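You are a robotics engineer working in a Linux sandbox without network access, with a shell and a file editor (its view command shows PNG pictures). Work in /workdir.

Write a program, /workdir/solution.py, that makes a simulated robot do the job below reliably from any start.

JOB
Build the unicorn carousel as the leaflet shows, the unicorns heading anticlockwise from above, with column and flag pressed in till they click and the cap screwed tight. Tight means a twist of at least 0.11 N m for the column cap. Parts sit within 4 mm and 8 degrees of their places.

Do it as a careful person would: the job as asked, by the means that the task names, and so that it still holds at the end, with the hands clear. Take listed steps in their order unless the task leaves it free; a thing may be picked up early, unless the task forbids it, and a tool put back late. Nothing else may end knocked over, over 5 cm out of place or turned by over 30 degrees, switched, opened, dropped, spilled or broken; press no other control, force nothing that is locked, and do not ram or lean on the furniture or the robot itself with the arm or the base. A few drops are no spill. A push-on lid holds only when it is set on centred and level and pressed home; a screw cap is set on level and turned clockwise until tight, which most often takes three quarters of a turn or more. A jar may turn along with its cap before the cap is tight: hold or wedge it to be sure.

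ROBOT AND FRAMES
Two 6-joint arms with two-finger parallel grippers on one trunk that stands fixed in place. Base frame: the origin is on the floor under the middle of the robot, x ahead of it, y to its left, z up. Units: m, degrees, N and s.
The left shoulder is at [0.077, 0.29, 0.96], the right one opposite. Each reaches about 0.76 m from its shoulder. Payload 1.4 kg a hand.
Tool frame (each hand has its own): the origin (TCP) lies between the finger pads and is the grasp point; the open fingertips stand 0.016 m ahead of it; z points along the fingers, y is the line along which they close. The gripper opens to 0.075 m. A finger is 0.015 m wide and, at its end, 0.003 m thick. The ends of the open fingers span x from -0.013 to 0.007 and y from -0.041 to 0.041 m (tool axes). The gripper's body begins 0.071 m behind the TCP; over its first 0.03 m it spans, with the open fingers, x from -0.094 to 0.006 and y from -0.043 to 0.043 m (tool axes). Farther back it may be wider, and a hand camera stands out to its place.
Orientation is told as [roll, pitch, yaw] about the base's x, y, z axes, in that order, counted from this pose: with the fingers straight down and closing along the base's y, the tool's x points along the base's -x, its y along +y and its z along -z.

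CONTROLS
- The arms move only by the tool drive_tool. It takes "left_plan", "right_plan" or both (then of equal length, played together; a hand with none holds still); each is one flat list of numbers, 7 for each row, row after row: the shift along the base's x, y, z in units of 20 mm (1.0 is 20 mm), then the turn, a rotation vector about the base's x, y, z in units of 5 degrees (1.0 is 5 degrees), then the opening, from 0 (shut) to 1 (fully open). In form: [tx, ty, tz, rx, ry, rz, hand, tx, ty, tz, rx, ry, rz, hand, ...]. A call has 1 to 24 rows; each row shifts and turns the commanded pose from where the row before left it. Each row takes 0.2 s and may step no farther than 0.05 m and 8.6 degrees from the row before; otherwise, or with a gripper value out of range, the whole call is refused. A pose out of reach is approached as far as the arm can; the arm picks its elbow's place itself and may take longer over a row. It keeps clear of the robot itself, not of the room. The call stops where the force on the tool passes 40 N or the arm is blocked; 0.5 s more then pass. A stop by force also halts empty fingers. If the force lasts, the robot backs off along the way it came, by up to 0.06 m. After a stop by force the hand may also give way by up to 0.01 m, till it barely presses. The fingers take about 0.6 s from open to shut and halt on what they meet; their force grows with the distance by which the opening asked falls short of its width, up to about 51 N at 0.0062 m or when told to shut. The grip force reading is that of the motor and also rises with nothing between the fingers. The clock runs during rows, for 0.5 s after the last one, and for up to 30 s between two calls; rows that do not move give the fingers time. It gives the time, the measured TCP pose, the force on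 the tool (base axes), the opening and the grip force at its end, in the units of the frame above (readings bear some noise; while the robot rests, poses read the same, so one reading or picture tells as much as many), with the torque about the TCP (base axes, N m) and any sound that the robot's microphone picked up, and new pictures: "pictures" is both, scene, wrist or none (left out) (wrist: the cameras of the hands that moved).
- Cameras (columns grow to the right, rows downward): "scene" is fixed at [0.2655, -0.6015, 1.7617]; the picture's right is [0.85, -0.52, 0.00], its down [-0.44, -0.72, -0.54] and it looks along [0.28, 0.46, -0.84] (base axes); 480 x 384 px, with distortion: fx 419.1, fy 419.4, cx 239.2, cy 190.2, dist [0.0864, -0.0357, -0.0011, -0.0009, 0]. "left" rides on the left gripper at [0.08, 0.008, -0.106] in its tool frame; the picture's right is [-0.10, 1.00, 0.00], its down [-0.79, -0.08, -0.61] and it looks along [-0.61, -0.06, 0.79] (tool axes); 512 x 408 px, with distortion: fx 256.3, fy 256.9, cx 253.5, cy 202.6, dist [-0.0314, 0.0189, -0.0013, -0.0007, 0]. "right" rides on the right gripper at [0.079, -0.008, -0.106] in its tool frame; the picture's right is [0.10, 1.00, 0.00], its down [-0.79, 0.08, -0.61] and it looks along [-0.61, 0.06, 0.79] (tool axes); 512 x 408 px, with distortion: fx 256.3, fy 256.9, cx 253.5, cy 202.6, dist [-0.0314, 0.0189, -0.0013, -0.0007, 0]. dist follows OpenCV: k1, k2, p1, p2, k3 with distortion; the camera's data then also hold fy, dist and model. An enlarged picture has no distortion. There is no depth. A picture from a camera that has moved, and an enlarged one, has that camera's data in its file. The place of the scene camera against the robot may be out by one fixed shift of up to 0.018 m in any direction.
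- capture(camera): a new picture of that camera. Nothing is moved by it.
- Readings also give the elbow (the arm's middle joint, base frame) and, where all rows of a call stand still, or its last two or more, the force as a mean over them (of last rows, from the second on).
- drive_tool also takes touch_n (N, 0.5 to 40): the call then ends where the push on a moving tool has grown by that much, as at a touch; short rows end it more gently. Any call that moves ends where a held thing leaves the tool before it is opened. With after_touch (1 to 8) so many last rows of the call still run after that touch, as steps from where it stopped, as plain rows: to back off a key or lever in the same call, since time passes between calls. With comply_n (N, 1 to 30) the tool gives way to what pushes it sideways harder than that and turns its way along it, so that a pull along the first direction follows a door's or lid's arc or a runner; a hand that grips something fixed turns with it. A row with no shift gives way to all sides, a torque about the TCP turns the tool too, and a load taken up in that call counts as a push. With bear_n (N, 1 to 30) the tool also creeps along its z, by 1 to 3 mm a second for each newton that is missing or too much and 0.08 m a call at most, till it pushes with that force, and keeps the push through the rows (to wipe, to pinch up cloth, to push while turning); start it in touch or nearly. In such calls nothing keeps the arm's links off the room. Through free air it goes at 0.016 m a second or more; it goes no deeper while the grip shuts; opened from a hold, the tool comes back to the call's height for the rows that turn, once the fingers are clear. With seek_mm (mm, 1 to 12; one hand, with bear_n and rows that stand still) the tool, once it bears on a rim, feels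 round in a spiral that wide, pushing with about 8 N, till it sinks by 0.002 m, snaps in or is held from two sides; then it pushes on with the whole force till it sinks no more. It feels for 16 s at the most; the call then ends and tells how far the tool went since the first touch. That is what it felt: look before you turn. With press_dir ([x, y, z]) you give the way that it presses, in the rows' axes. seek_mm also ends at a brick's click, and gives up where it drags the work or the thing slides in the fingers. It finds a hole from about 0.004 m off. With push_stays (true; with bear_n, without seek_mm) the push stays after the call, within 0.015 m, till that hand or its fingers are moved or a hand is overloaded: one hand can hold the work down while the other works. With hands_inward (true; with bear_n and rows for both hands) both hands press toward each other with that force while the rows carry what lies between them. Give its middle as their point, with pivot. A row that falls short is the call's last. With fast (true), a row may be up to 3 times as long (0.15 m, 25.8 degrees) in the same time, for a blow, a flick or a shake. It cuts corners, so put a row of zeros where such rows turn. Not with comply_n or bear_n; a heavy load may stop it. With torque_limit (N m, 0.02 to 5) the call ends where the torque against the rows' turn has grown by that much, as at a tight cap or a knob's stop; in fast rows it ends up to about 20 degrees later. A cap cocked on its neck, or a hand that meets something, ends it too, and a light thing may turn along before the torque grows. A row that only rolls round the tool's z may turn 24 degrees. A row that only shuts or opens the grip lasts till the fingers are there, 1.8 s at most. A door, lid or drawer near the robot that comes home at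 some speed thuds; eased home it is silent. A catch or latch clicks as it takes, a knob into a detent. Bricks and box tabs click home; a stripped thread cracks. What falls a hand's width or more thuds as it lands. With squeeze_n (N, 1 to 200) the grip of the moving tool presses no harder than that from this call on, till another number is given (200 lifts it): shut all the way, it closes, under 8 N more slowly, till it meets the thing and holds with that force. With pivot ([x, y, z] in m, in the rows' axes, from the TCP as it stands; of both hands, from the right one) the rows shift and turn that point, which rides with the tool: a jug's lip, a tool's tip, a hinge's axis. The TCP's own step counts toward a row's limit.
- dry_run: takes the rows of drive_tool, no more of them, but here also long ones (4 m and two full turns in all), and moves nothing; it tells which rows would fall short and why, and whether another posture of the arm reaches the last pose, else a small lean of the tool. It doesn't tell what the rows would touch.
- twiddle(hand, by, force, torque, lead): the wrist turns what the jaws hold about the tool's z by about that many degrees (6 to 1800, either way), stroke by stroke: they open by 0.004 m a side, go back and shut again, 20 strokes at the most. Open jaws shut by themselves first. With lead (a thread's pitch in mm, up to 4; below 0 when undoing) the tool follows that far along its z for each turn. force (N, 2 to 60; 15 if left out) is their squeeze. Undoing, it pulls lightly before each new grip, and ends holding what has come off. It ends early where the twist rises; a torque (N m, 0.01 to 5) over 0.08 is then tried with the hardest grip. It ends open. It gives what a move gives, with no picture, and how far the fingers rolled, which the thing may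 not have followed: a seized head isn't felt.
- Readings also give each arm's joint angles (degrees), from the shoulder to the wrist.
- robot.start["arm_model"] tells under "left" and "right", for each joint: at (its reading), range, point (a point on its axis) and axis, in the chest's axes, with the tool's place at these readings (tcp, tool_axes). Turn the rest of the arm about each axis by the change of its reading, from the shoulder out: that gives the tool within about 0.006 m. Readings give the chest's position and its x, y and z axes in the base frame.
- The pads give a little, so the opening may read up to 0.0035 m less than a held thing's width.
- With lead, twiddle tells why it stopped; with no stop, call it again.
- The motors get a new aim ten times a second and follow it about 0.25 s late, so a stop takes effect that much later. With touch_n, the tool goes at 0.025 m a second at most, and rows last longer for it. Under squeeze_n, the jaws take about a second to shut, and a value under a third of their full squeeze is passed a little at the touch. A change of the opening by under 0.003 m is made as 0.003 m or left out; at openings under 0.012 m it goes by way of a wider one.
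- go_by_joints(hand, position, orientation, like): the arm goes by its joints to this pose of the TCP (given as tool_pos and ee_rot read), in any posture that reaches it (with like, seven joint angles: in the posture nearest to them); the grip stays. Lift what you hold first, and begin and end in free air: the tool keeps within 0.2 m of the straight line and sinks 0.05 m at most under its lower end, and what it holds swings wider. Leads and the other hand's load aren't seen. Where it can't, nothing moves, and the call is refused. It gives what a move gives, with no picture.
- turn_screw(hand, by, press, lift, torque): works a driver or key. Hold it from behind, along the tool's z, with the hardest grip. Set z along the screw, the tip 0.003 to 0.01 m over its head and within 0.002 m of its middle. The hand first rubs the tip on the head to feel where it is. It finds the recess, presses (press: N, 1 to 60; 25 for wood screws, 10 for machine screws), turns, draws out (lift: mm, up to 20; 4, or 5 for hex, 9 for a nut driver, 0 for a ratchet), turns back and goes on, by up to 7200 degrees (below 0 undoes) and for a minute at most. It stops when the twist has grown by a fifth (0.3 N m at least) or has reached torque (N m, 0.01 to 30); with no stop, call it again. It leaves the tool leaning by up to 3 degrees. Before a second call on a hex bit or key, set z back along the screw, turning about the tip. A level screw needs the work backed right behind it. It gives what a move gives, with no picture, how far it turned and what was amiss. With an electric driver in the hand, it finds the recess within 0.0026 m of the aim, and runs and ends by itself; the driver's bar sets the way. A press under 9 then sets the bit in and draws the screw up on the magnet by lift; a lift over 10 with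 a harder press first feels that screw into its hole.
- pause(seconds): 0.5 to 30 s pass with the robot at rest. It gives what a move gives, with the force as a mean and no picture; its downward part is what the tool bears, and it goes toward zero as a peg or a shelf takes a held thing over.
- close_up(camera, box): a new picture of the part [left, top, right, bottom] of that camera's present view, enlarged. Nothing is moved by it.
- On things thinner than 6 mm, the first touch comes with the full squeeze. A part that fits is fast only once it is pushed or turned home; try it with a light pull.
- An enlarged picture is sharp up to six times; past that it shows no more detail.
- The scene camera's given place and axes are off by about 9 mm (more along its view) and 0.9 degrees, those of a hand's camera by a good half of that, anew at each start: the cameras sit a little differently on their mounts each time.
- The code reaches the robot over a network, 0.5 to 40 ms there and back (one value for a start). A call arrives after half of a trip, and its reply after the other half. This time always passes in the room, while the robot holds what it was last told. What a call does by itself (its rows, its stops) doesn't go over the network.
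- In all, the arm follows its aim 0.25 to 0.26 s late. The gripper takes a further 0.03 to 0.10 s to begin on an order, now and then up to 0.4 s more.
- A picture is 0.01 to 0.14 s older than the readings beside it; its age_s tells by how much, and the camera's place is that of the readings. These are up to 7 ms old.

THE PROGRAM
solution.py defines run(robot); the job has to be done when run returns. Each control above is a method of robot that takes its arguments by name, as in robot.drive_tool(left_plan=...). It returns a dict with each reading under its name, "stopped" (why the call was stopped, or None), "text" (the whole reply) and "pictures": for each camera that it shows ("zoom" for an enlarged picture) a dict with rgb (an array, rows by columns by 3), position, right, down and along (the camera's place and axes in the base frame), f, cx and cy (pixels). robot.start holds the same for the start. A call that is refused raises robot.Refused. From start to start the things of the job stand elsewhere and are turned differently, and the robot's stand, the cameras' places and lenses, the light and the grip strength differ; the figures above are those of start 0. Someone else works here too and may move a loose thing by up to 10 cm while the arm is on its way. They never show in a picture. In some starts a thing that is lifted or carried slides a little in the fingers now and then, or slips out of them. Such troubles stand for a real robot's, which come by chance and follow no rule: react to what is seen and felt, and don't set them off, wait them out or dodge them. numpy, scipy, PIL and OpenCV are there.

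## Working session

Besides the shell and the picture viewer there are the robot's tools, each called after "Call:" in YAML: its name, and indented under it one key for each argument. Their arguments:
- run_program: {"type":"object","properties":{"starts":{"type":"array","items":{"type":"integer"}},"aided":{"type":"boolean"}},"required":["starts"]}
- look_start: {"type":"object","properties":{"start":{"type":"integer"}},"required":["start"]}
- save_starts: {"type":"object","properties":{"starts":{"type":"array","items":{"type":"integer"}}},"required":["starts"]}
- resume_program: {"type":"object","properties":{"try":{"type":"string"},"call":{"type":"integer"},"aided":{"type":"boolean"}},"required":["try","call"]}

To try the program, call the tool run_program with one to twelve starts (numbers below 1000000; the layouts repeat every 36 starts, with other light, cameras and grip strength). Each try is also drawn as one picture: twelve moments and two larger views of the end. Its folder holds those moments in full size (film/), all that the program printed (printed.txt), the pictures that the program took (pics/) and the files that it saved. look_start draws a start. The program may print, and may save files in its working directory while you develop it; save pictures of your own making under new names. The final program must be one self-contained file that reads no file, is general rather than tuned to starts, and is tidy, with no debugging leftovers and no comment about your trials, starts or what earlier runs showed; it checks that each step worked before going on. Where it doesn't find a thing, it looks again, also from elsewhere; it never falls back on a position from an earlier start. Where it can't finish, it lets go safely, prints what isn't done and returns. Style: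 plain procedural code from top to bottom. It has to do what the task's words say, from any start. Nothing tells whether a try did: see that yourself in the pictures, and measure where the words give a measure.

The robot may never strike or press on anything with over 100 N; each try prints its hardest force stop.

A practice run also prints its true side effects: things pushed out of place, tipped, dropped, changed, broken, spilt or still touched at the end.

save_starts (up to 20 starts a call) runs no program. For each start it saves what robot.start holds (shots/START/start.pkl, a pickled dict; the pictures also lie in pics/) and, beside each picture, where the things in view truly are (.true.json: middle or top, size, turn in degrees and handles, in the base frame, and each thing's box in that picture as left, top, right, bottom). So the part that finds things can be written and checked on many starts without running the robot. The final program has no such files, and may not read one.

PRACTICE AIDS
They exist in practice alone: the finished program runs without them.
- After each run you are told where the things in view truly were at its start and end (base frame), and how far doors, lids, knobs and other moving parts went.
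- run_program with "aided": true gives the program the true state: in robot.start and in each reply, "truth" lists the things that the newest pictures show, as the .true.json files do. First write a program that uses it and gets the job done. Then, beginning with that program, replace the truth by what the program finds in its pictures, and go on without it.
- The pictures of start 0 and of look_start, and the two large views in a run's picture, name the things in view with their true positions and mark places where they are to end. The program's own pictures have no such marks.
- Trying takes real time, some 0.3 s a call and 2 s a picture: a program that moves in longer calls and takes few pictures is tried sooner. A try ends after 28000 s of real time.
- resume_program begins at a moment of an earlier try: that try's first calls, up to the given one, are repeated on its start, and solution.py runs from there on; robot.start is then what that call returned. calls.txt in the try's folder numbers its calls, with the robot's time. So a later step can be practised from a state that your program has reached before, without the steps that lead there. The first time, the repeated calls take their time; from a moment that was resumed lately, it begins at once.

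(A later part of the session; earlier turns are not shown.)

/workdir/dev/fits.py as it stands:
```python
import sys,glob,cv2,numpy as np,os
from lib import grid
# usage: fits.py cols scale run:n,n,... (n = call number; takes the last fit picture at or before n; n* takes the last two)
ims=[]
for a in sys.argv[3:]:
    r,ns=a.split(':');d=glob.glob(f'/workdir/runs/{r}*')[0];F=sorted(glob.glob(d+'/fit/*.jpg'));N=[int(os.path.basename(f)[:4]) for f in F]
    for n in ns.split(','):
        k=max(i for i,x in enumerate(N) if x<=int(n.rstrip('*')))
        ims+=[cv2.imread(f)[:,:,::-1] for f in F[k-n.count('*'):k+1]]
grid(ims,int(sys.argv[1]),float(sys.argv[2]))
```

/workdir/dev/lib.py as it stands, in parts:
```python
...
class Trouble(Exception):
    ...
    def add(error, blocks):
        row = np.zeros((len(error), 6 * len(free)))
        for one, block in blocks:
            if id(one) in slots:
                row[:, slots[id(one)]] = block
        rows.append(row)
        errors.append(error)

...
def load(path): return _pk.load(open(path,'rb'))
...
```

```bash
cd /workdir; ./lg
```

```text
[4|488] gap -1.7
[4|488] take column right share 0.73 [0.5 0.8 1.8][0.01 0.38 0.05]
[6|492]   at [3.6 0.9 2.6][ 0.17 -1.01 -0.14]
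[8|496]   settled [2.1 0.4 0.2][-0.07 -0.58  0.3 ]
[9|499]   width 39.7 15.7 [3.2 0.4 1.3][-0.08 -0.73  0.31]
[10|501]   lifted [ 1.3  0.7 -0.1][-0.11 -0.04  0.31] [ 0.07 -1.89 -0.77  0.55  0.01  0.34] [ 1.1  -0.1  -2.6   0.   -0.07  0.06]
[20|527] recognise column share 0.81 colours 0.35 [ 588.7 -380.6  770.9] lean 90.9 moved 5.1
[20|527] gap -0.3
[23|532] gap -2.1
[23|532] take column right share 0.81 [ 2.  -0.3 -0.6][-0.69 -2.46  0.27]
[25|536]   at [ 0.9 -0.3  2.2][ 0.05  0.08 -0.06]
[26|539]   settled [-0.3 -0.2  0.2][ 0.08  0.15 -0.18]
[27|541]   width 41.2 15.5 [ 0.3 -0.2  0.3][ 0.09  0.08 -0.22]
[28|543]   lifted [-2.   0.2 -4.9][ 0.11  0.56 -0.23] [-0.11 -1.87 -0.43  0.25 -0.13 -0.3 ] [-1.6   0.4  -2.9  -0.02 -0.05  0.03]
[32|558] watch seen 1.00 0.31 across 1.00 [ 60.1 236.1 235.6]
[32|558] right [ 50.14  41.19 118.46 -56.4   59.56  11.18]
[34|558] holes -16.0 12.0 0.0
[34|558] look column [0.57 0.65] [174  77] [-2.8  2.4  1.1][-0.34  0.04 -0.3 ]
[34|558]   anchors base[0.   0.91] deck[0.41 0.96] base [-4.1  6.2  4.2][ 0.24 -0.1  -0.02] cam [-2.5  6.2  3.9][ 0.19 -0.01 -0.11]
[34|558] aim 0 [ 1.9  7.3 -2.9][ 1.06 -1.04  0.01]
[38|566]   settled [-0.2  0.1 -0.5][-0.03 -0.09 -0.67]
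[40|566] look column [0.49 0.74] [175  87] [-0.2  0.1 -0. ][0.11 0.07 0.  ]
[40|566]   anchors base[0.   0.93] deck[0.64 0.96] base [-0.5 -0.4 -1. ][0.03 0.13 0.02] cam [-1.9  5.6  2.5][ 0.18  0.11 -0.35]
[40|566] aim 1 [-0.4 -0.4 -1.5][-0.14  0.06  0.01]
[41|569]   settled [ 0.5 -0.1  0.4][-0.19 -0.29  0.07]
[43|569] look column [0.48 0.72] [174  89] [ 0.  0. -0.][ 0.02 -0.01  0.  ]
[43|569]   anchors base[0.   0.93] deck[0.52 0.97] base [-0.1 -0.7 -0.9][-0.02 -0.02  0.  ] cam [-2.   4.9  1.7][ 0.15  0.1  -0.35]
[43|569] aim 2 [ 0.3 -0.8 -0.4][-0.26 -0.34  0.01]
[44|572] plunge -1.6 [ 0.    0.55  0.04 -0.   -0.   -0.  ] [-0.5   0.1   1.9   0.   -0.04 -0.06]
[45|574] lower 2 1.6 [ 0.7 -1.7  1.6][ 0.08 -0.49 -0.28] [-1.9  -1.8   5.1   0.    0.16  0.05]
[45|574] saved w_col0
[47|574] look column [0.68 0.79] [130  67] [ 5.6 -1.6  1.9][0.68 1.13 0.39]
[47|574]   anchors base[0.   0.96] deck[0.31 0.92] base [ 5.6 -4.3 -2.1][0.04 0.44 0.  ] cam [ 4.   0.6 -2.3][0.16 0.74 0.37]
[47|574] height 20.735296518494263
[48|577] lower 6 5.1 [0.2 1.1 5.1][ 0.35 -0.7   0.21] [-4.3  -3.3  10.4  -0.12  0.11  0.08]
[48|577] 
[50|577] look column [0.63 0.7 ] [130  82] [ 0.5 -0.2 -0.6][-0.18 -0.6   0.01]
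[50|577]   anchors base[0.   0.93] deck[0.95 0.96] base [ 0.7 -0.2 -1.9][-0.17 -0.37  0.  ] cam [ 2.9  1.9 -3.5][-0.06  0.35  0.27]
[50|577] height 21.47290620671194
[51|580] lower 10 6.1 [3.3 0.9 6.1][ 0.65 -1.62  0.09] [-3.4  -2.1  12.8  -0.11  0.04  0.11]
[51|580] 
[53|580] look column [0.6 0.8] [126  82] [-2.3  0.5 -0.5][ 0.85  1.5  -0.62]
[53|580]   anchors base[0.   0.96] deck[0.94 0.95] base [ 0.3 -0.1 -0.3][-0.03  0.03 -0.  ] cam [ 2.3  2.1 -3.5][-0.11  0.13  0.2 ]
[53|580] height 20.970454707398332
[54|583] lower 14 5.0 [1.4 2.3 5. ][ 1.7  -2.34 -0.04] [-1.6  -2.2  15.7  -0.08 -0.05  0.13]
[54|583] 
[56|583] look column [0.64 0.63] [126  92] [-1.7  0.1  0.5][ 0.14  1.71 -0.04]
[56|583]   anchors base[0. 1.] deck[0.96 0.95] base [-1.2  1.1 -0.9][-0.09  0.11 -0.  ] cam [ 2.1  3.2 -4.6][-0.14  0.31  0.14]
[56|583] height 21.266412746521745
[57|587] EVENT right ['heard: snap']
[57|587] lower 18 4.2 [ 3.1 -0.5  4.2][ 1.23 -2.2  -0.06] [-3.7  -3.8  21.3  -0.12 -0.11  0.1 ]
[57|587] 
[59|587] look column [0.53 0.63] [129  95] [-0.8 -1.1  1.8][-0.84  1.82 -0.12]
[59|587]   anchors base[0.   0.96] deck[0.92 0.94] base [ 2.5 -2.3 -0.1][-0.17 -0.1   0.  ] cam [ 2.6  2.9 -5.5][-0.48  0.04  0.2 ]
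[59|587] height 21.051566250303242
[60|591] lower 22 -2.7 [-0.4 -3.5 -2.6][-0.44 -1.15  0.23] [-0.1   0.3  25.7  -0.19  1.18  0.14]
[60|591] 
[62|591] look column [0.56 0.51] [110  91] [ 0.6 -0.3  2.2][-0.13  0.9   0.04]
[62|591]   anchors base[0.   0.93] deck[0.21 0.96] base [2.  0.7 1.2][ 0.39 -0.24  0.  ] cam [ 2.6  1.1 -2.6][-0.08 -0.3   0.23]
[62|591] height 13.523976090331402
[63|593] lower 0 3.5 [1.1 0.8 3.5][ 0.03 -0.17 -0.02] [-1.   -1.2   1.2  -0.27  0.19  0.1 ]
[67|597] look column [0.67 0.87] [133  86] [ 2.6 -0.8  0.3][ 0.03  0.37 -0.09]
[67|597]   anchors base[0.   0.96] deck[0.   0.96] base [5.  3.9 1.3][ 0.09  0.06 -0.  ] cam [ 6.7  3.6 -0.5][ 0.28 -0.22  0.61]
[67|597] height 17.563142383070108
[67|597] saved w_column
```

```bash
cd /workdir; grep -h -o '{"name": "striped column[^}]*}' shots/*/pics/000_*.true.json | head -3; ./py fits.py 4 0.75 023:34*,43*,47*,59*,62*,67*
```

```text
(no output)
```

View /tmp/a.png

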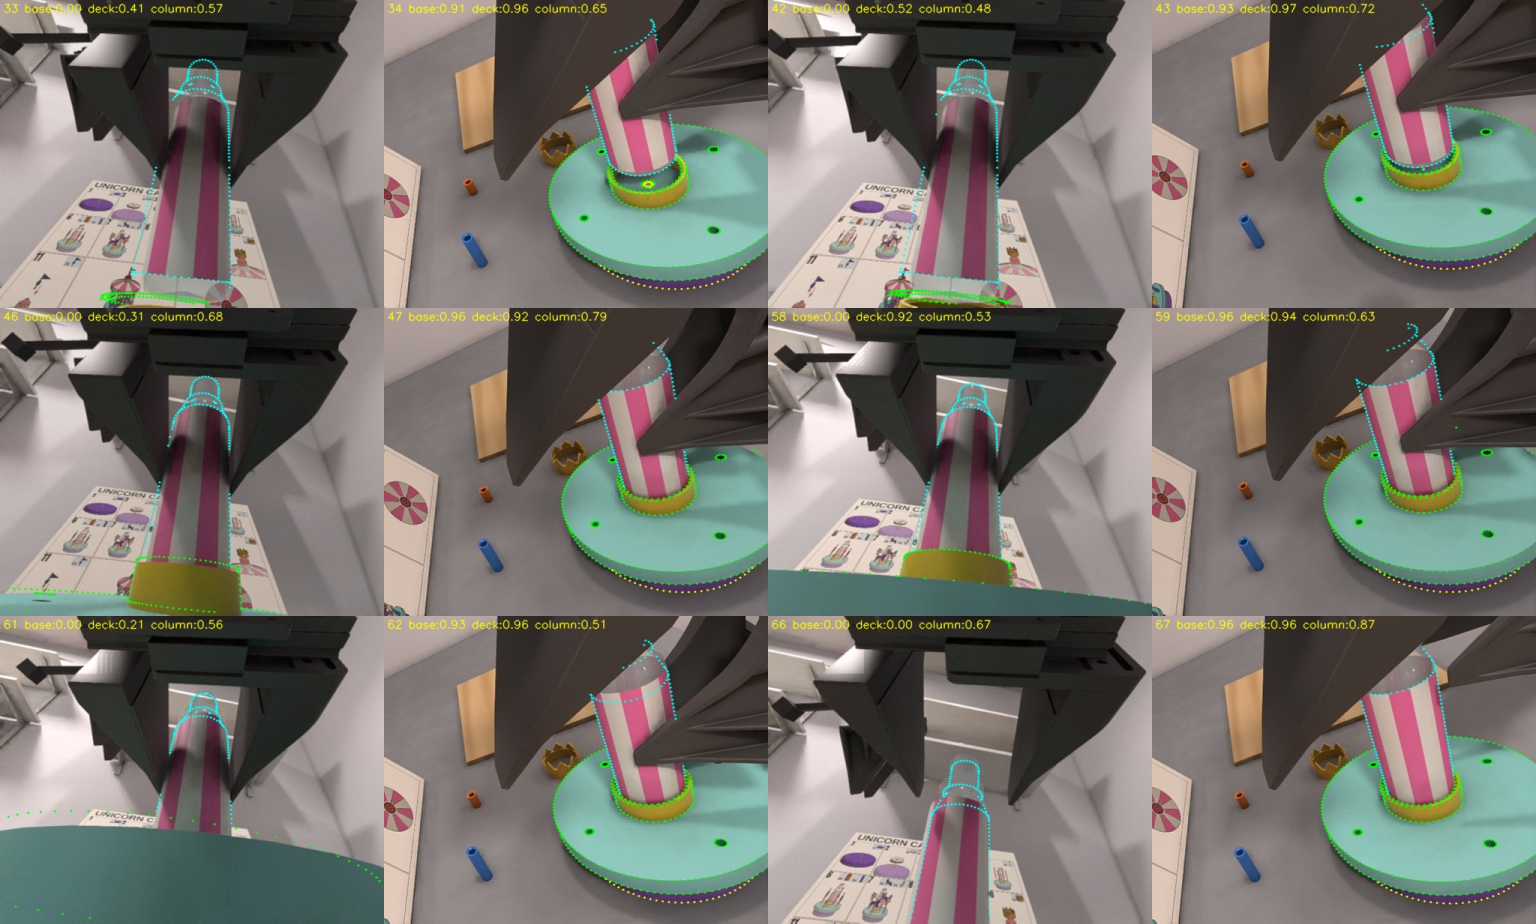

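```bash
cd /workdir; python3 - <<'E'
import json,glob,collections
S=collections.defaultdict(set)
for f in glob.glob('shots/*/pics/*.true.json'):
    for t in json.load(open(f))['things']: S[t['name']].add(tuple(t['size']))
for k,v in S.items(): print(k,sorted(v)[:4])
E
ls runs/023_start5/film; cat dev/meas.py | head -30
```

```text
carousel base [(0.124, 0.124, 0.046)]
bearing disc [(0.05, 0.05, 0.01)]
carousel deck [(0.15, 0.15, 0.031)]
carousel pole [(0.006, 0.006, 0.124)]
long straw [(0.012, 0.012, 0.04)]
foam unicorn [(0.064, 0.012, 0.061)]
short straw [(0.012, 0.012, 0.019)]
striped canopy [(0.16, 0.16, 0.056)]
roof crown [(0.039, 0.039, 0.025)]
00_478s.png
01_478s.png
02_506s.png
03_506s.png
04_534s.png
05_534s.png
06_564s.png
07_564s.png
08_595s.png
09_595s.png
10_597s.png
11_597s.png
from pfit import *
A=[fat(p) for p in load('../runs/016_start0/parts.pkl')['pics']];B=[fat(p) for p in load('../runs/016_start3/parts.pkl')['pics']]
sel=lambda L,t:[p for p in L if p['tag']==t]
def tri(pics,clicks,s=.6):
    M=np.zeros((3,3));b=np.zeros(3);w,h=round(512*s),round(408*s)
    for i,(x,y) in clicks.items():
        p=pics[i];d=rays(p,np.array([511-(x%w+.5)/s+.5,407-(y%h+.5)/s+.5]));P=np.eye(3)-np.outer(d,d);M+=P;b+=P@p['pose'][:3,3]
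    return np.linalg.solve(M,b)
def rect(p,T,lo,hi,s=4,off=0,ax=(0,2),face=False,step=5,gam=.8):
    if face: T=T@turn(Z,bearing(carry(inv(T),p['pose'][:3,3]))+np.pi/2)
    a=np.arange(lo[0],hi[0],1/s);b=np.arange(hi[1],lo[1],-1/s);Aa,Bb=np.meshgrid(a,b)
    P=np.full(Aa.shape+(3,),float(off));P[...,ax[0]]=Aa;P[...,ax[1]]=Bb
    im=sample(p['rgb'],pixels(p,carry(T,P*MM)));im=(255*(im/255)**gam).astype(np.uint8);ov=im.copy()
    for x in range(int(np.ceil(lo[0]/step))*step,int(hi[0]),step):
        X_=int((x-lo[0])*s);cv2.line(ov,(X_,0),(X_,im.shape[0]),(255,255,0) if x%(2*step)==0 else (0,255,255),1)
        if x%(2*step)==0: cv2.putText(im,str(x),(X_+2,12),0,.4,(255,0,0),1)
    for y in range(int(np.ceil(lo[1]/step))*step,int(hi[1]),step):
        Y_=int((hi[1]-y)*s);cv2.line(ov,(0,Y_),(im.shape[1],Y_),(255,255,0) if y%(2*step)==0 else (0,255,255),1)
        if y%(2*step)==0: cv2.putText(im,str(y),(2,Y_-2),0,.4,(255,0,0),1)
    return cv2.addWeighted(im,.8,ov,.2,0)
F=sel(B,'flag');tip=tri(F,{2:(781,551),3:(1063,546),0:(173,569)});top=tri(F,{2:(711,666),3:(1024,662),0:(77,610)});pt=tri(F,{0:(144,659),2:(780,681),3:(1107,670)})
TF=standing(tip,top-tip,pt-top)
C=sel(A,'column');ctop=tri(C,{1:(376,146),2:(795,127),4:(1405,52)});cbot=tri(C,{0:(100,191),3:(1108,203),4:(1352,210)});TC=standing(cbot,ctop-cbot)
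U=sel(B,'unicorn');hole=tri(U,{0:(150,854),1:(463,856),2:(766,855),4:(1382,858)});horn=tri(U,{0:(203,816),4:(1438,814),2:(842,840)})
TU=shift(hole[0],hole[1],.749)@turn(Z,bearing(horn-hole))
```

View /workdir/runs/023_start5/film.png

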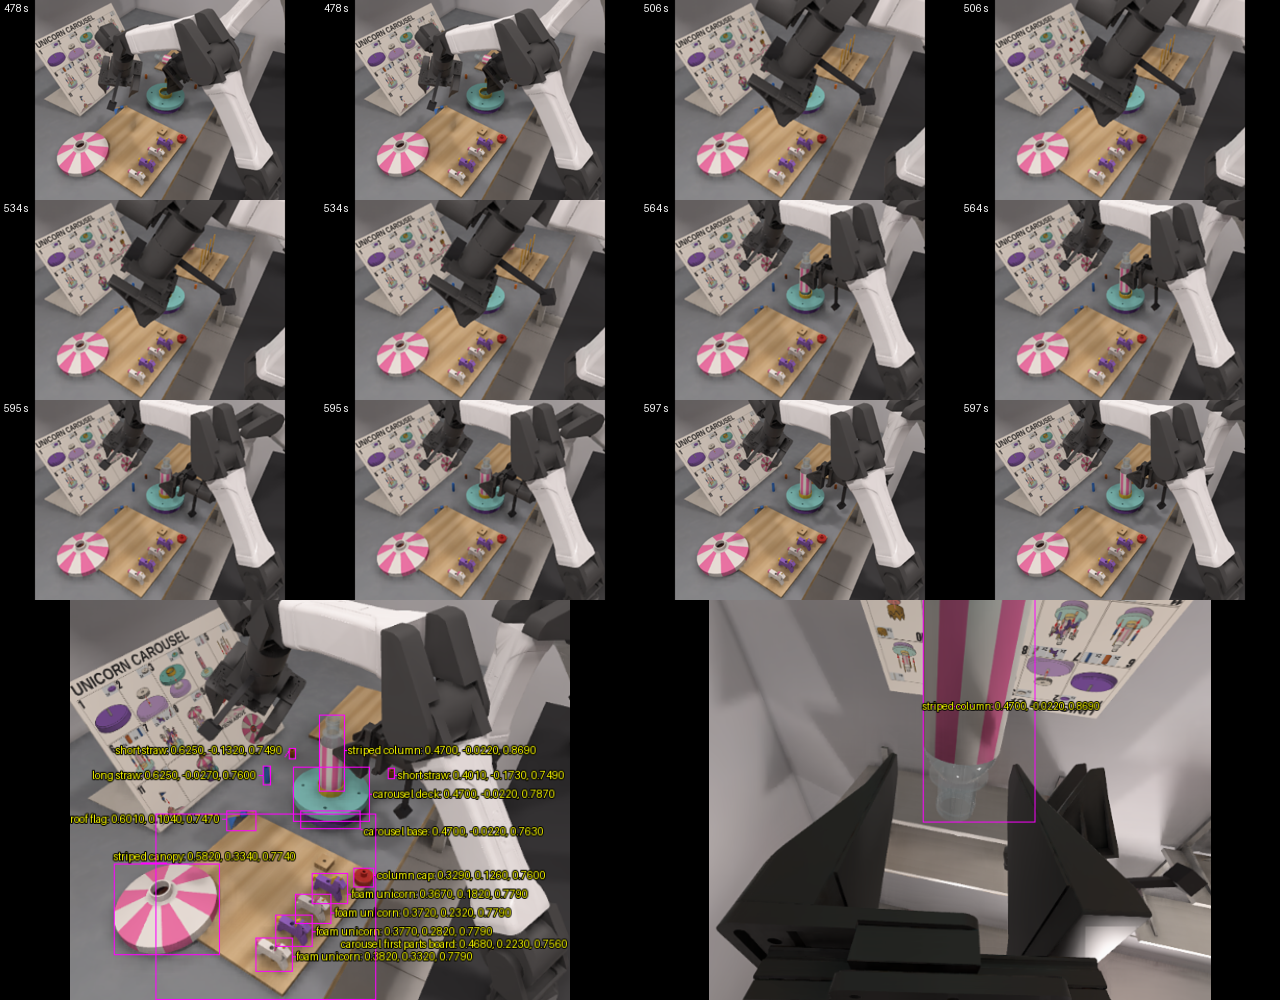

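```bash
cd /workdir && wc -l src/*.py dev/*.py
```

```text
   101 src/10_poses.py
   115 src/20_arm.py
   139 src/30_motion.py
   108 src/40_shapes.py
   138 src/45_parts.py
   140 src/50_room.py
   273 src/60_vision.py
   154 src/65_views.py
   312 src/70_search.py
   170 src/75_plans.py
   254 src/80_handling.py
     0 src/99_run.py
    29 dev/cal1.py
    14 dev/cal2.py
    40 dev/cal3.py
    31 dev/cal4.py
    51 dev/debug.py
   123 dev/fit.py
    10 dev/fits.py
    91 dev/kin.py
  1979 dev/lib.py
    25 dev/meas.py
    19 dev/o1.py
    31 dev/o2.py
    44 dev/pfit.py
    17 dev/plot.py
    14 dev/rect.py
    12 dev/show.py
    11 dev/sv.py
    31 dev/t_cal.py
    39 dev/t_parts.py
     6 dev/t_survey.py
    20 dev/t_x.py
  4541 total
```

```bash
cd /workdir && cat src/00_*.py src/10_poses.py src/20_arm.py src/30_motion.py
```

```text
"""Build the unicorn carousel with two soft arms and their hand cameras.

The arms are first calibrated on the carousel's base. Every part is found by its colour and then
located by fitting its outline. Grasps and paths are sampled and checked against a model of the
table. While one hand brings a part to its place the other one watches, so that each fit is
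aimed from two views. Poses are 4 x 4 matrices in the base frame; the tables of shapes are in mm.
"""
import itertools

import cv2
import numpy as np
from numpy.linalg import inv, norm
from scipy.optimize import least_squares
from scipy.spatial.transform import Rotation

MM = 0.001
DEG = np.pi / 180
TABLE = 0.74
UP = np.array([0.0, 0.0, 1.0])
X, Y, Z = 0, 1, 2
RANDOM = np.random.default_rng(0)
WORLD = {"robot": None, "arms": [], "things": [], "sounds": ""}


class Trouble(Exception):
    """A step did not work out; it may be tried again."""


# ---------------------------------------------------------------------------------------- poses

def shift(x=0.0, y=0.0, z=0.0):
    """Translations; like the other pose functions it takes arrays, too."""
    offset = np.stack(np.broadcast_arrays(x, y, z), -1)
    pose = np.tile(np.eye(4), offset.shape[:-1] + (1, 1))
    pose[..., :3, 3] = offset
    return pose


def turn(axis, angle):
    pose = shift(np.zeros_like(angle))
    i, j = (axis + 1) % 3, (axis + 2) % 3
    pose[..., i, i] = pose[..., j, j] = np.cos(angle)
    pose[..., j, i] = np.sin(angle)
    pose[..., i, j] = -np.sin(angle)
    return pose


def twist(vector):
    """The pose for a translation and a rotation vector."""
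    pose = shift(*vector[:3])
    pose[:3, :3] = Rotation.from_rotvec(vector[3:]).as_matrix()
    return pose


def difference(pose, origin):
    """Translation and rotation vector from origin to pose, in the base frame's axes."""
    spin = pose[..., :3, :3] @ np.swapaxes(origin[..., :3, :3], -1, -2)
    return np.concatenate([pose[..., :3, 3] - origin[..., :3, 3],
                           Rotation.from_matrix(spin).as_rotvec()], -1)


def nudged(pose, step):
    """The pose moved by a step as difference() tells it."""
    moved = twist(step) @ pose
    moved[:3, 3] = pose[:3, 3] + step[:3]
    return moved


def carry(pose, points):
    return np.asarray(points) @ np.swapaxes(pose[..., :3, :3], -1, -2) + (
        pose[..., :3, 3] if np.ndim(points) == 1 else pose[..., None, :3, 3])


def unit(vectors):
    return vectors / (norm(vectors, axis=-1, keepdims=True) + 1e-12)


def standing(point, axis=UP, front=(1.0, 0.01, 0.02)):
    """The pose at point with its z along axis and its x as near to front as can be."""
    axis = unit(np.asarray(axis, float))
    side = unit(np.cross(axis, front))
    pose = shift(*point)
    pose[:3, :3] = np.c_[np.cross(side, axis), side, axis]
    return pose


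def bearing(vector):
    return np.arctan2(vector[..., 1], vector[..., 0])


def wrapped(angle, period=2 * np.pi):
    return (angle + period / 2) % period - period / 2


def lean(pose, axis=UP):
    return np.arccos(np.clip(pose[..., :3, 2] @ axis, -1, 1))


def hand_pose(heading, tilt):
    """Fingers down, then tipped forward along the heading; the camera is on the near side."""
    return turn(Z, heading) @ turn(Y, np.pi - tilt)
# ------------------------------------------------------------------------------------ arm model

JOINT_AXES = (Z, Y, Y, Y, X, Z)
JOINT_STEPS = [shift(*step) for step in [
    (0, 0, 0), (0.02, 0, 0), (0, 0, 0.264), (-0.06, 0, 0.245), (0, 0, 0.074), (0, 0, 0)]]
TOOL_STEP = np.array([0.044, 0.0, 0.1663])
LOWEST = np.array([-143, -80, 26, -83, -83, -113]) * DEG
HIGHEST = np.array([143, 112, 165, 83, 83, 113]) * DEG
LINK_MASSES = [(1, 1.4, (0, 0, 0.13)), (2, 1.0, (-0.05, 0, 0.12)), (3, 0.45, (0, 0, 0.05)),
               (4, 0.35, (0, 0, 0.02)), (5, 0.65, (0, 0, 0.07))]
STIFFNESS = np.array([80, 80, 80, 20, 10, 10])                      # N m per radian
FRICTION = np.array([0.35, 1.1, 0.7, 0.75, 0.5, 0.55]) * DEG        # lag behind the command
SCATTER = np.array([0.08, 0.1, 0.14, 0.15, 0.15, 0.08]) * DEG       # of where a joint stops
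SAG = np.array([0, 0.05, 0, 0.35, 0.9, 0]) * DEG                    # per N m, unseen by the motors
PLAY = np.array([0.16, 0.05, 0.03, 0.04, 0.08, 0.07]) * DEG
JAW = 0.075


def link_frames(root, joints):
    """The frames of the six links and of the tool."""
    frames = [root]
    for i, axis in enumerate(JOINT_AXES):
        frames.append(frames[-1] @ JOINT_STEPS[i] @ turn(axis, joints[..., i]))
    return np.stack(frames[1:] + [frames[-1] @ shift(*TOOL_STEP)], -3)


def tool_pose(root, joints):
    return link_frames(root, joints)[..., 6, :, :]


def solve_joints(root, tool):
    """Joint angles for tool poses; NaN where they are out of reach."""
    wrist = inv(root) @ tool @ shift(*-TOOL_STEP)
    swing = bearing(wrist[..., :3, 3])
    flat = turn(Z, -swing) @ wrist
    pitch = wrapped(np.arctan2(flat[..., 0, 2], flat[..., 2, 2]) - np.pi / 2) + np.pi / 2
    out = flat[..., 0, 3] - 0.02 - 0.074 * np.sin(pitch)
    high = flat[..., 2, 3] - 0.074 * np.cos(pitch)
    upper, fore = 0.264, np.hypot(0.06, 0.245)
    cosine = (out ** 2 + high ** 2 - upper ** 2 - fore ** 2) / (2 * upper * fore)
    bend = np.arccos(np.where(abs(cosine) <= 1, cosine, np.nan))
    shoulder = np.arctan2(out, high) - np.arctan2(fore * np.sin(bend), upper + fore * cosine)
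    elbow = bend + np.arctan2(0.06, 0.245)
    return np.stack([swing, shoulder, elbow, pitch - shoulder - elbow,
                     np.arcsin(np.clip(-flat[..., 1, 2], -1, 1)),
                     np.arctan2(flat[..., 1, 0], flat[..., 1, 1])], -1)


def leeway(joints):
    """How far the joints are from the ends of their ranges; negative if out of reach."""
    return np.nan_to_num(np.minimum(joints - LOWEST, HIGHEST - joints), nan=-1).min(-1)


def jacobian(frames, point):
    """How a point that rides on the tool shifts and turns with each joint."""
    axes = np.stack([frames[..., i, :3, axis] for i, axis in enumerate(JOINT_AXES)], -2)
    shifts = np.cross(axes, point[..., None, :] - frames[..., :6, :3, 3])
    return np.swapaxes(np.concatenate([shifts, axes], -1), -1, -2)


def weight_torques(joints):
    frames = link_frames(np.eye(4), joints)
    return sum(-9.81 * mass * jacobian(frames, carry(frames[..., link, :, :], centre))[..., 2, :]
               * (np.arange(6) <= link) for link, mass, centre in LINK_MASSES)


def bent(arm, joints):
    """By how much the links stand off from what the motors read."""
    return arm["offset"] + arm["sag"] * weight_torques(joints)


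def posture(arm):
    return arm["read"] + bent(arm, arm["read"]) - arm["play"] * arm["slack"]


def tool_now(arm):
    return tool_pose(arm["root"], posture(arm))


def other(arm):
    return next(one for one in WORLD["arms"] if one is not arm)


def read_tool(reply, side):
    pose = shift(*reply[side + "_tool_pos"])
    pose[:3, :3] = Rotation.from_euler("xyz", reply[side + "_ee_rot"], degrees=True).as_matrix()
    return pose @ turn(Y, np.pi)


def read_joints(arm, reply):
    """The motors' angles, refined by the tool pose, which is told with more digits."""
    told, flip = np.array(reply[arm["side"] + "_joint angles"]), -arm["sign"]
    joints = np.array([flip * told[0], told[1], told[3], told[4],
                       flip * (told[5] - 90), flip * told[6]]) * DEG
    frames = link_frames(arm["stand"], joints)
    scale = np.repeat([0.1 * MM, 0.1 * DEG, 0.1 * DEG, 0.1 * DEG], 3)
    matrix = np.r_[jacobian(frames, frames[6, :3, 3]), np.eye(6)] / scale[:, None]
    error = np.r_[difference(read_tool(reply, arm["side"]), frames[6]), np.zeros(6)] / scale
    return joints + np.linalg.lstsq(matrix, error, rcond=None)[0]


def new_arm(side, sign, start):
    picture = start["pictures"][side]
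    camera = standing(picture["position"], picture["along"], picture["right"])
    mount = inv(read_tool(start, side)) @ camera
    stand = shift(0.06, 0.3 * sign, 0.96)
    arm = {"side": side, "sign": sign, "stand": stand, "root": stand, "mount": mount,
           "given mount": mount, "offset": np.zeros(6), "sag": SAG, "play": PLAY,
           "slack": np.zeros(6), "lag": np.array([-FRICTION, FRICTION]), "opening": JAW,
           "width": JAW, "held": None, "grip": np.eye(4), "grey": np.full(3, 125, np.float32),
           "lens": {key: picture[key] for key in ("f", "cx", "cy")},
           "size": np.array(picture["rgb"].shape[1::-1])}
    arm["read"] = read_joints(arm, start)
    arm["command"] = arm["read"].copy()
    return arm
# --------------------------------------------------------------------------------------- motion

def take_readings(reply):
    for arm in WORLD["arms"]:
        joints = read_joints(arm, reply)
        arm["slack"] = np.clip(arm["slack"] + (joints - arm["read"]) / arm["play"], -1, 1)
        arm["read"] = joints
        arm["width"] = reply[arm["side"] + "_grip_width"]
        arm["wrench"] = np.r_[reply[arm["side"] + "_force"], reply[arm["side"] + "_moment"]]
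        if arm["held"]:
            arm["held"]["pose"] = tool_now(arm) @ arm["grip"]
    WORLD["reply"] = reply  #D


def drive(arm, commands, **options):
    """Send joint commands, a row or more for each, and give the wrist time to come to rest."""
    joints = [arm["command"]]
    for command in list(commands) + [commands[-1]] * 2:
        step = difference(*tool_pose(arm["stand"], np.array([command, joints[-1]])))
        count = int(max(norm(step[:3]) / 0.04, norm(step[3:]) / (7 * DEG),
                        abs(command - joints[-1]).max() / (9 * DEG))) + 1
        joints.extend(np.linspace(joints[-1], command, count + 1)[1:])
    poses = tool_pose(arm["stand"], np.array(joints))
    steps = difference(poses[1:], poses[:-1]) / np.repeat([0.02, 5 * DEG], 3)
    rows = np.c_[steps, np.full(len(steps), arm["opening"] / JAW)]
    for first in range(0, len(rows), 24):
        plan = rows[first:first + 24]
        reply = WORLD["robot"].drive_tool(**{arm["side"] + "_plan": plan.ravel().tolist()},
                                          **options)
        arm["command"] = joints[first + len(plan)]
        take_readings(reply)
        trace(arm, plan, reply)  #D
        if reply["stopped"]:
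            arm["command"] = arm["read"].copy()
            raise Trouble(f"the {arm['side']} arm was stopped: {reply['stopped']}")


def lag_for(arm, way):
    """How far the command has to lead joints that move this way (+1 or -1), or rest (0)."""
    return arm["lag"].mean(0) + way * (arm["lag"][1] - arm["lag"][0]) / 2


def give_for(arm, joints, point, force):
    """How far the command has to lead the joints to put a force on a point of the tool."""
    frames = link_frames(arm["root"], joints)
    torques = np.asarray(force) @ jacobian(frames, carry(frames[6], point))[:3]
    return torques * (1 / STIFFNESS + arm["sag"])


def load_for(arm, joints):
    weight = WEIGHTS.get(arm["held"]["kind"], 0) if arm["held"] else 0
    return give_for(arm, joints, np.zeros(3), weight * UP) if weight else 0


def command_for(arm, joints, way):
    return joints - bent(arm, joints) + arm["play"] * way + lag_for(arm, way) + load_for(arm, joints)


def learn_lag(arm, way):
    """Update the lags of the joints that have just come to rest after moving this way."""
    lag = arm["command"] - arm["read"] - load_for(arm, posture(arm))
    error = np.clip(lag - lag_for(arm, way), -DEG, DEG) * abs(way)
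    arm["lag"] += error * np.array([0.35 - 0.15 * way, 0.35 + 0.15 * way])


def follow(arm, path, pace=0.035, learn=True):
    """Move through the postures of a path, gently at both ends; pace is the longest row."""
    path = np.vstack([posture(arm), path])
    hops = difference(*[tool_pose(arm["root"], ends) for ends in (path[1:], path[:-1])])
    lengths = np.maximum(norm(hops[:, :3], axis=1), 0.3 * abs(np.diff(path, axis=0)).max(1))
    marks = np.r_[0, np.cumsum(lengths + 1e-9)]
    count = int(marks[-1] / pace) + 3
    speed = np.minimum(np.minimum(np.arange(count) + 0.8, np.arange(count)[::-1] + 0.4), 2)
    where = np.cumsum(speed) / speed.sum() * marks[-1]
    rows = np.stack([np.interp(where, marks, column) for column in path.T], 1)
    anchor, way, commands = path[0], np.zeros(6), []
    for row in rows:
        moving = abs(row - anchor) > 0.25 * DEG
        way = np.where(moving, np.sign(row - anchor), way)
        anchor = np.where(moving, row, anchor)
        commands.append(command_for(arm, row, way))
    drive(arm, commands)
    if learn:
        learn_lag(arm, way * (way * (path[-1] - rows[len(rows) // 2]) > 0.7 * DEG))


def line(arm, start, end):
    """The postures along a straight line between two tool poses."""
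    step = difference(end, start)
    count = int(max(norm(step[:3]) / 0.01, norm(step[3:]) / (4 * DEG))) + 2
    poses = np.array([nudged(start, step * part) for part in np.linspace(0, 1, count)])
    joints = solve_joints(arm["root"], poses)
    if leeway(joints).min() < -3.5 * DEG:
        raise Trouble("a straight move is out of reach")
    return joints


def glide(arm, goal, pace=0.012, learn=True):
    follow(arm, line(arm, tool_now(arm), goal)[1:], pace, learn)


def settle(arm, goal, point, tolerance, tries=8):
    """Bring a point that rides on the tool precisely to where the goal pose puts it.

    Sticking joints cannot make small steps and stop with some scatter. So as few joints as
    will do are moved, each from a little way off, until the readings are within the tolerance
    (three shifts and three turns in the base frame's axes).
    """
    for _ in range(tries):
        joints = posture(arm)
        frames = link_frames(arm["root"], joints)
        here = frames[6] @ shift(*point)
        error = difference(goal @ shift(*point), here) / tolerance
        if abs(error).max() < 1:
            return
        effect = jacobian(frames, here[:3, 3])
        scaled = effect / np.asarray(tolerance)[:, None]
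        options = []
        for chosen in np.array(list(itertools.product((0, 1), repeat=6))[1:]):
            part = scaled * chosen
            change = np.linalg.solve(part.T @ part + np.eye(6) / (4 * DEG) ** 2, part.T @ error)
            cost = norm(error - part @ change) ** 2 + norm(part * SCATTER) ** 2
            options.append((cost, change, chosen))
        _, change, chosen = min(options, key=lambda option: option[0])
        short = abs(change) < 0.6 * DEG
        rising = short & (abs(effect[2]) > 0.1)
        way = np.where(rising, -np.sign(effect[2]), np.sign(change)) * chosen
        end = command_for(arm, joints + change, way)
        start = np.where(short, command_for(arm, joints + change - way * 0.7 * DEG, -way),
                         command_for(arm, joints, way))
        start = np.where(chosen, start, end)
        drive(arm, [start] * (1 + short[chosen > 0].any())
              + [start + (end - start) * part for part in (0.45, 0.75, 0.92, 1)])
        learn_lag(arm, way)


def set_jaws(arm, opening, **options):
    arm["opening"] = float(np.clip(opening, 0, JAW))
    drive(arm, [arm["command"]], **options)cat: 'src/00_*.py': No such file or directory
```

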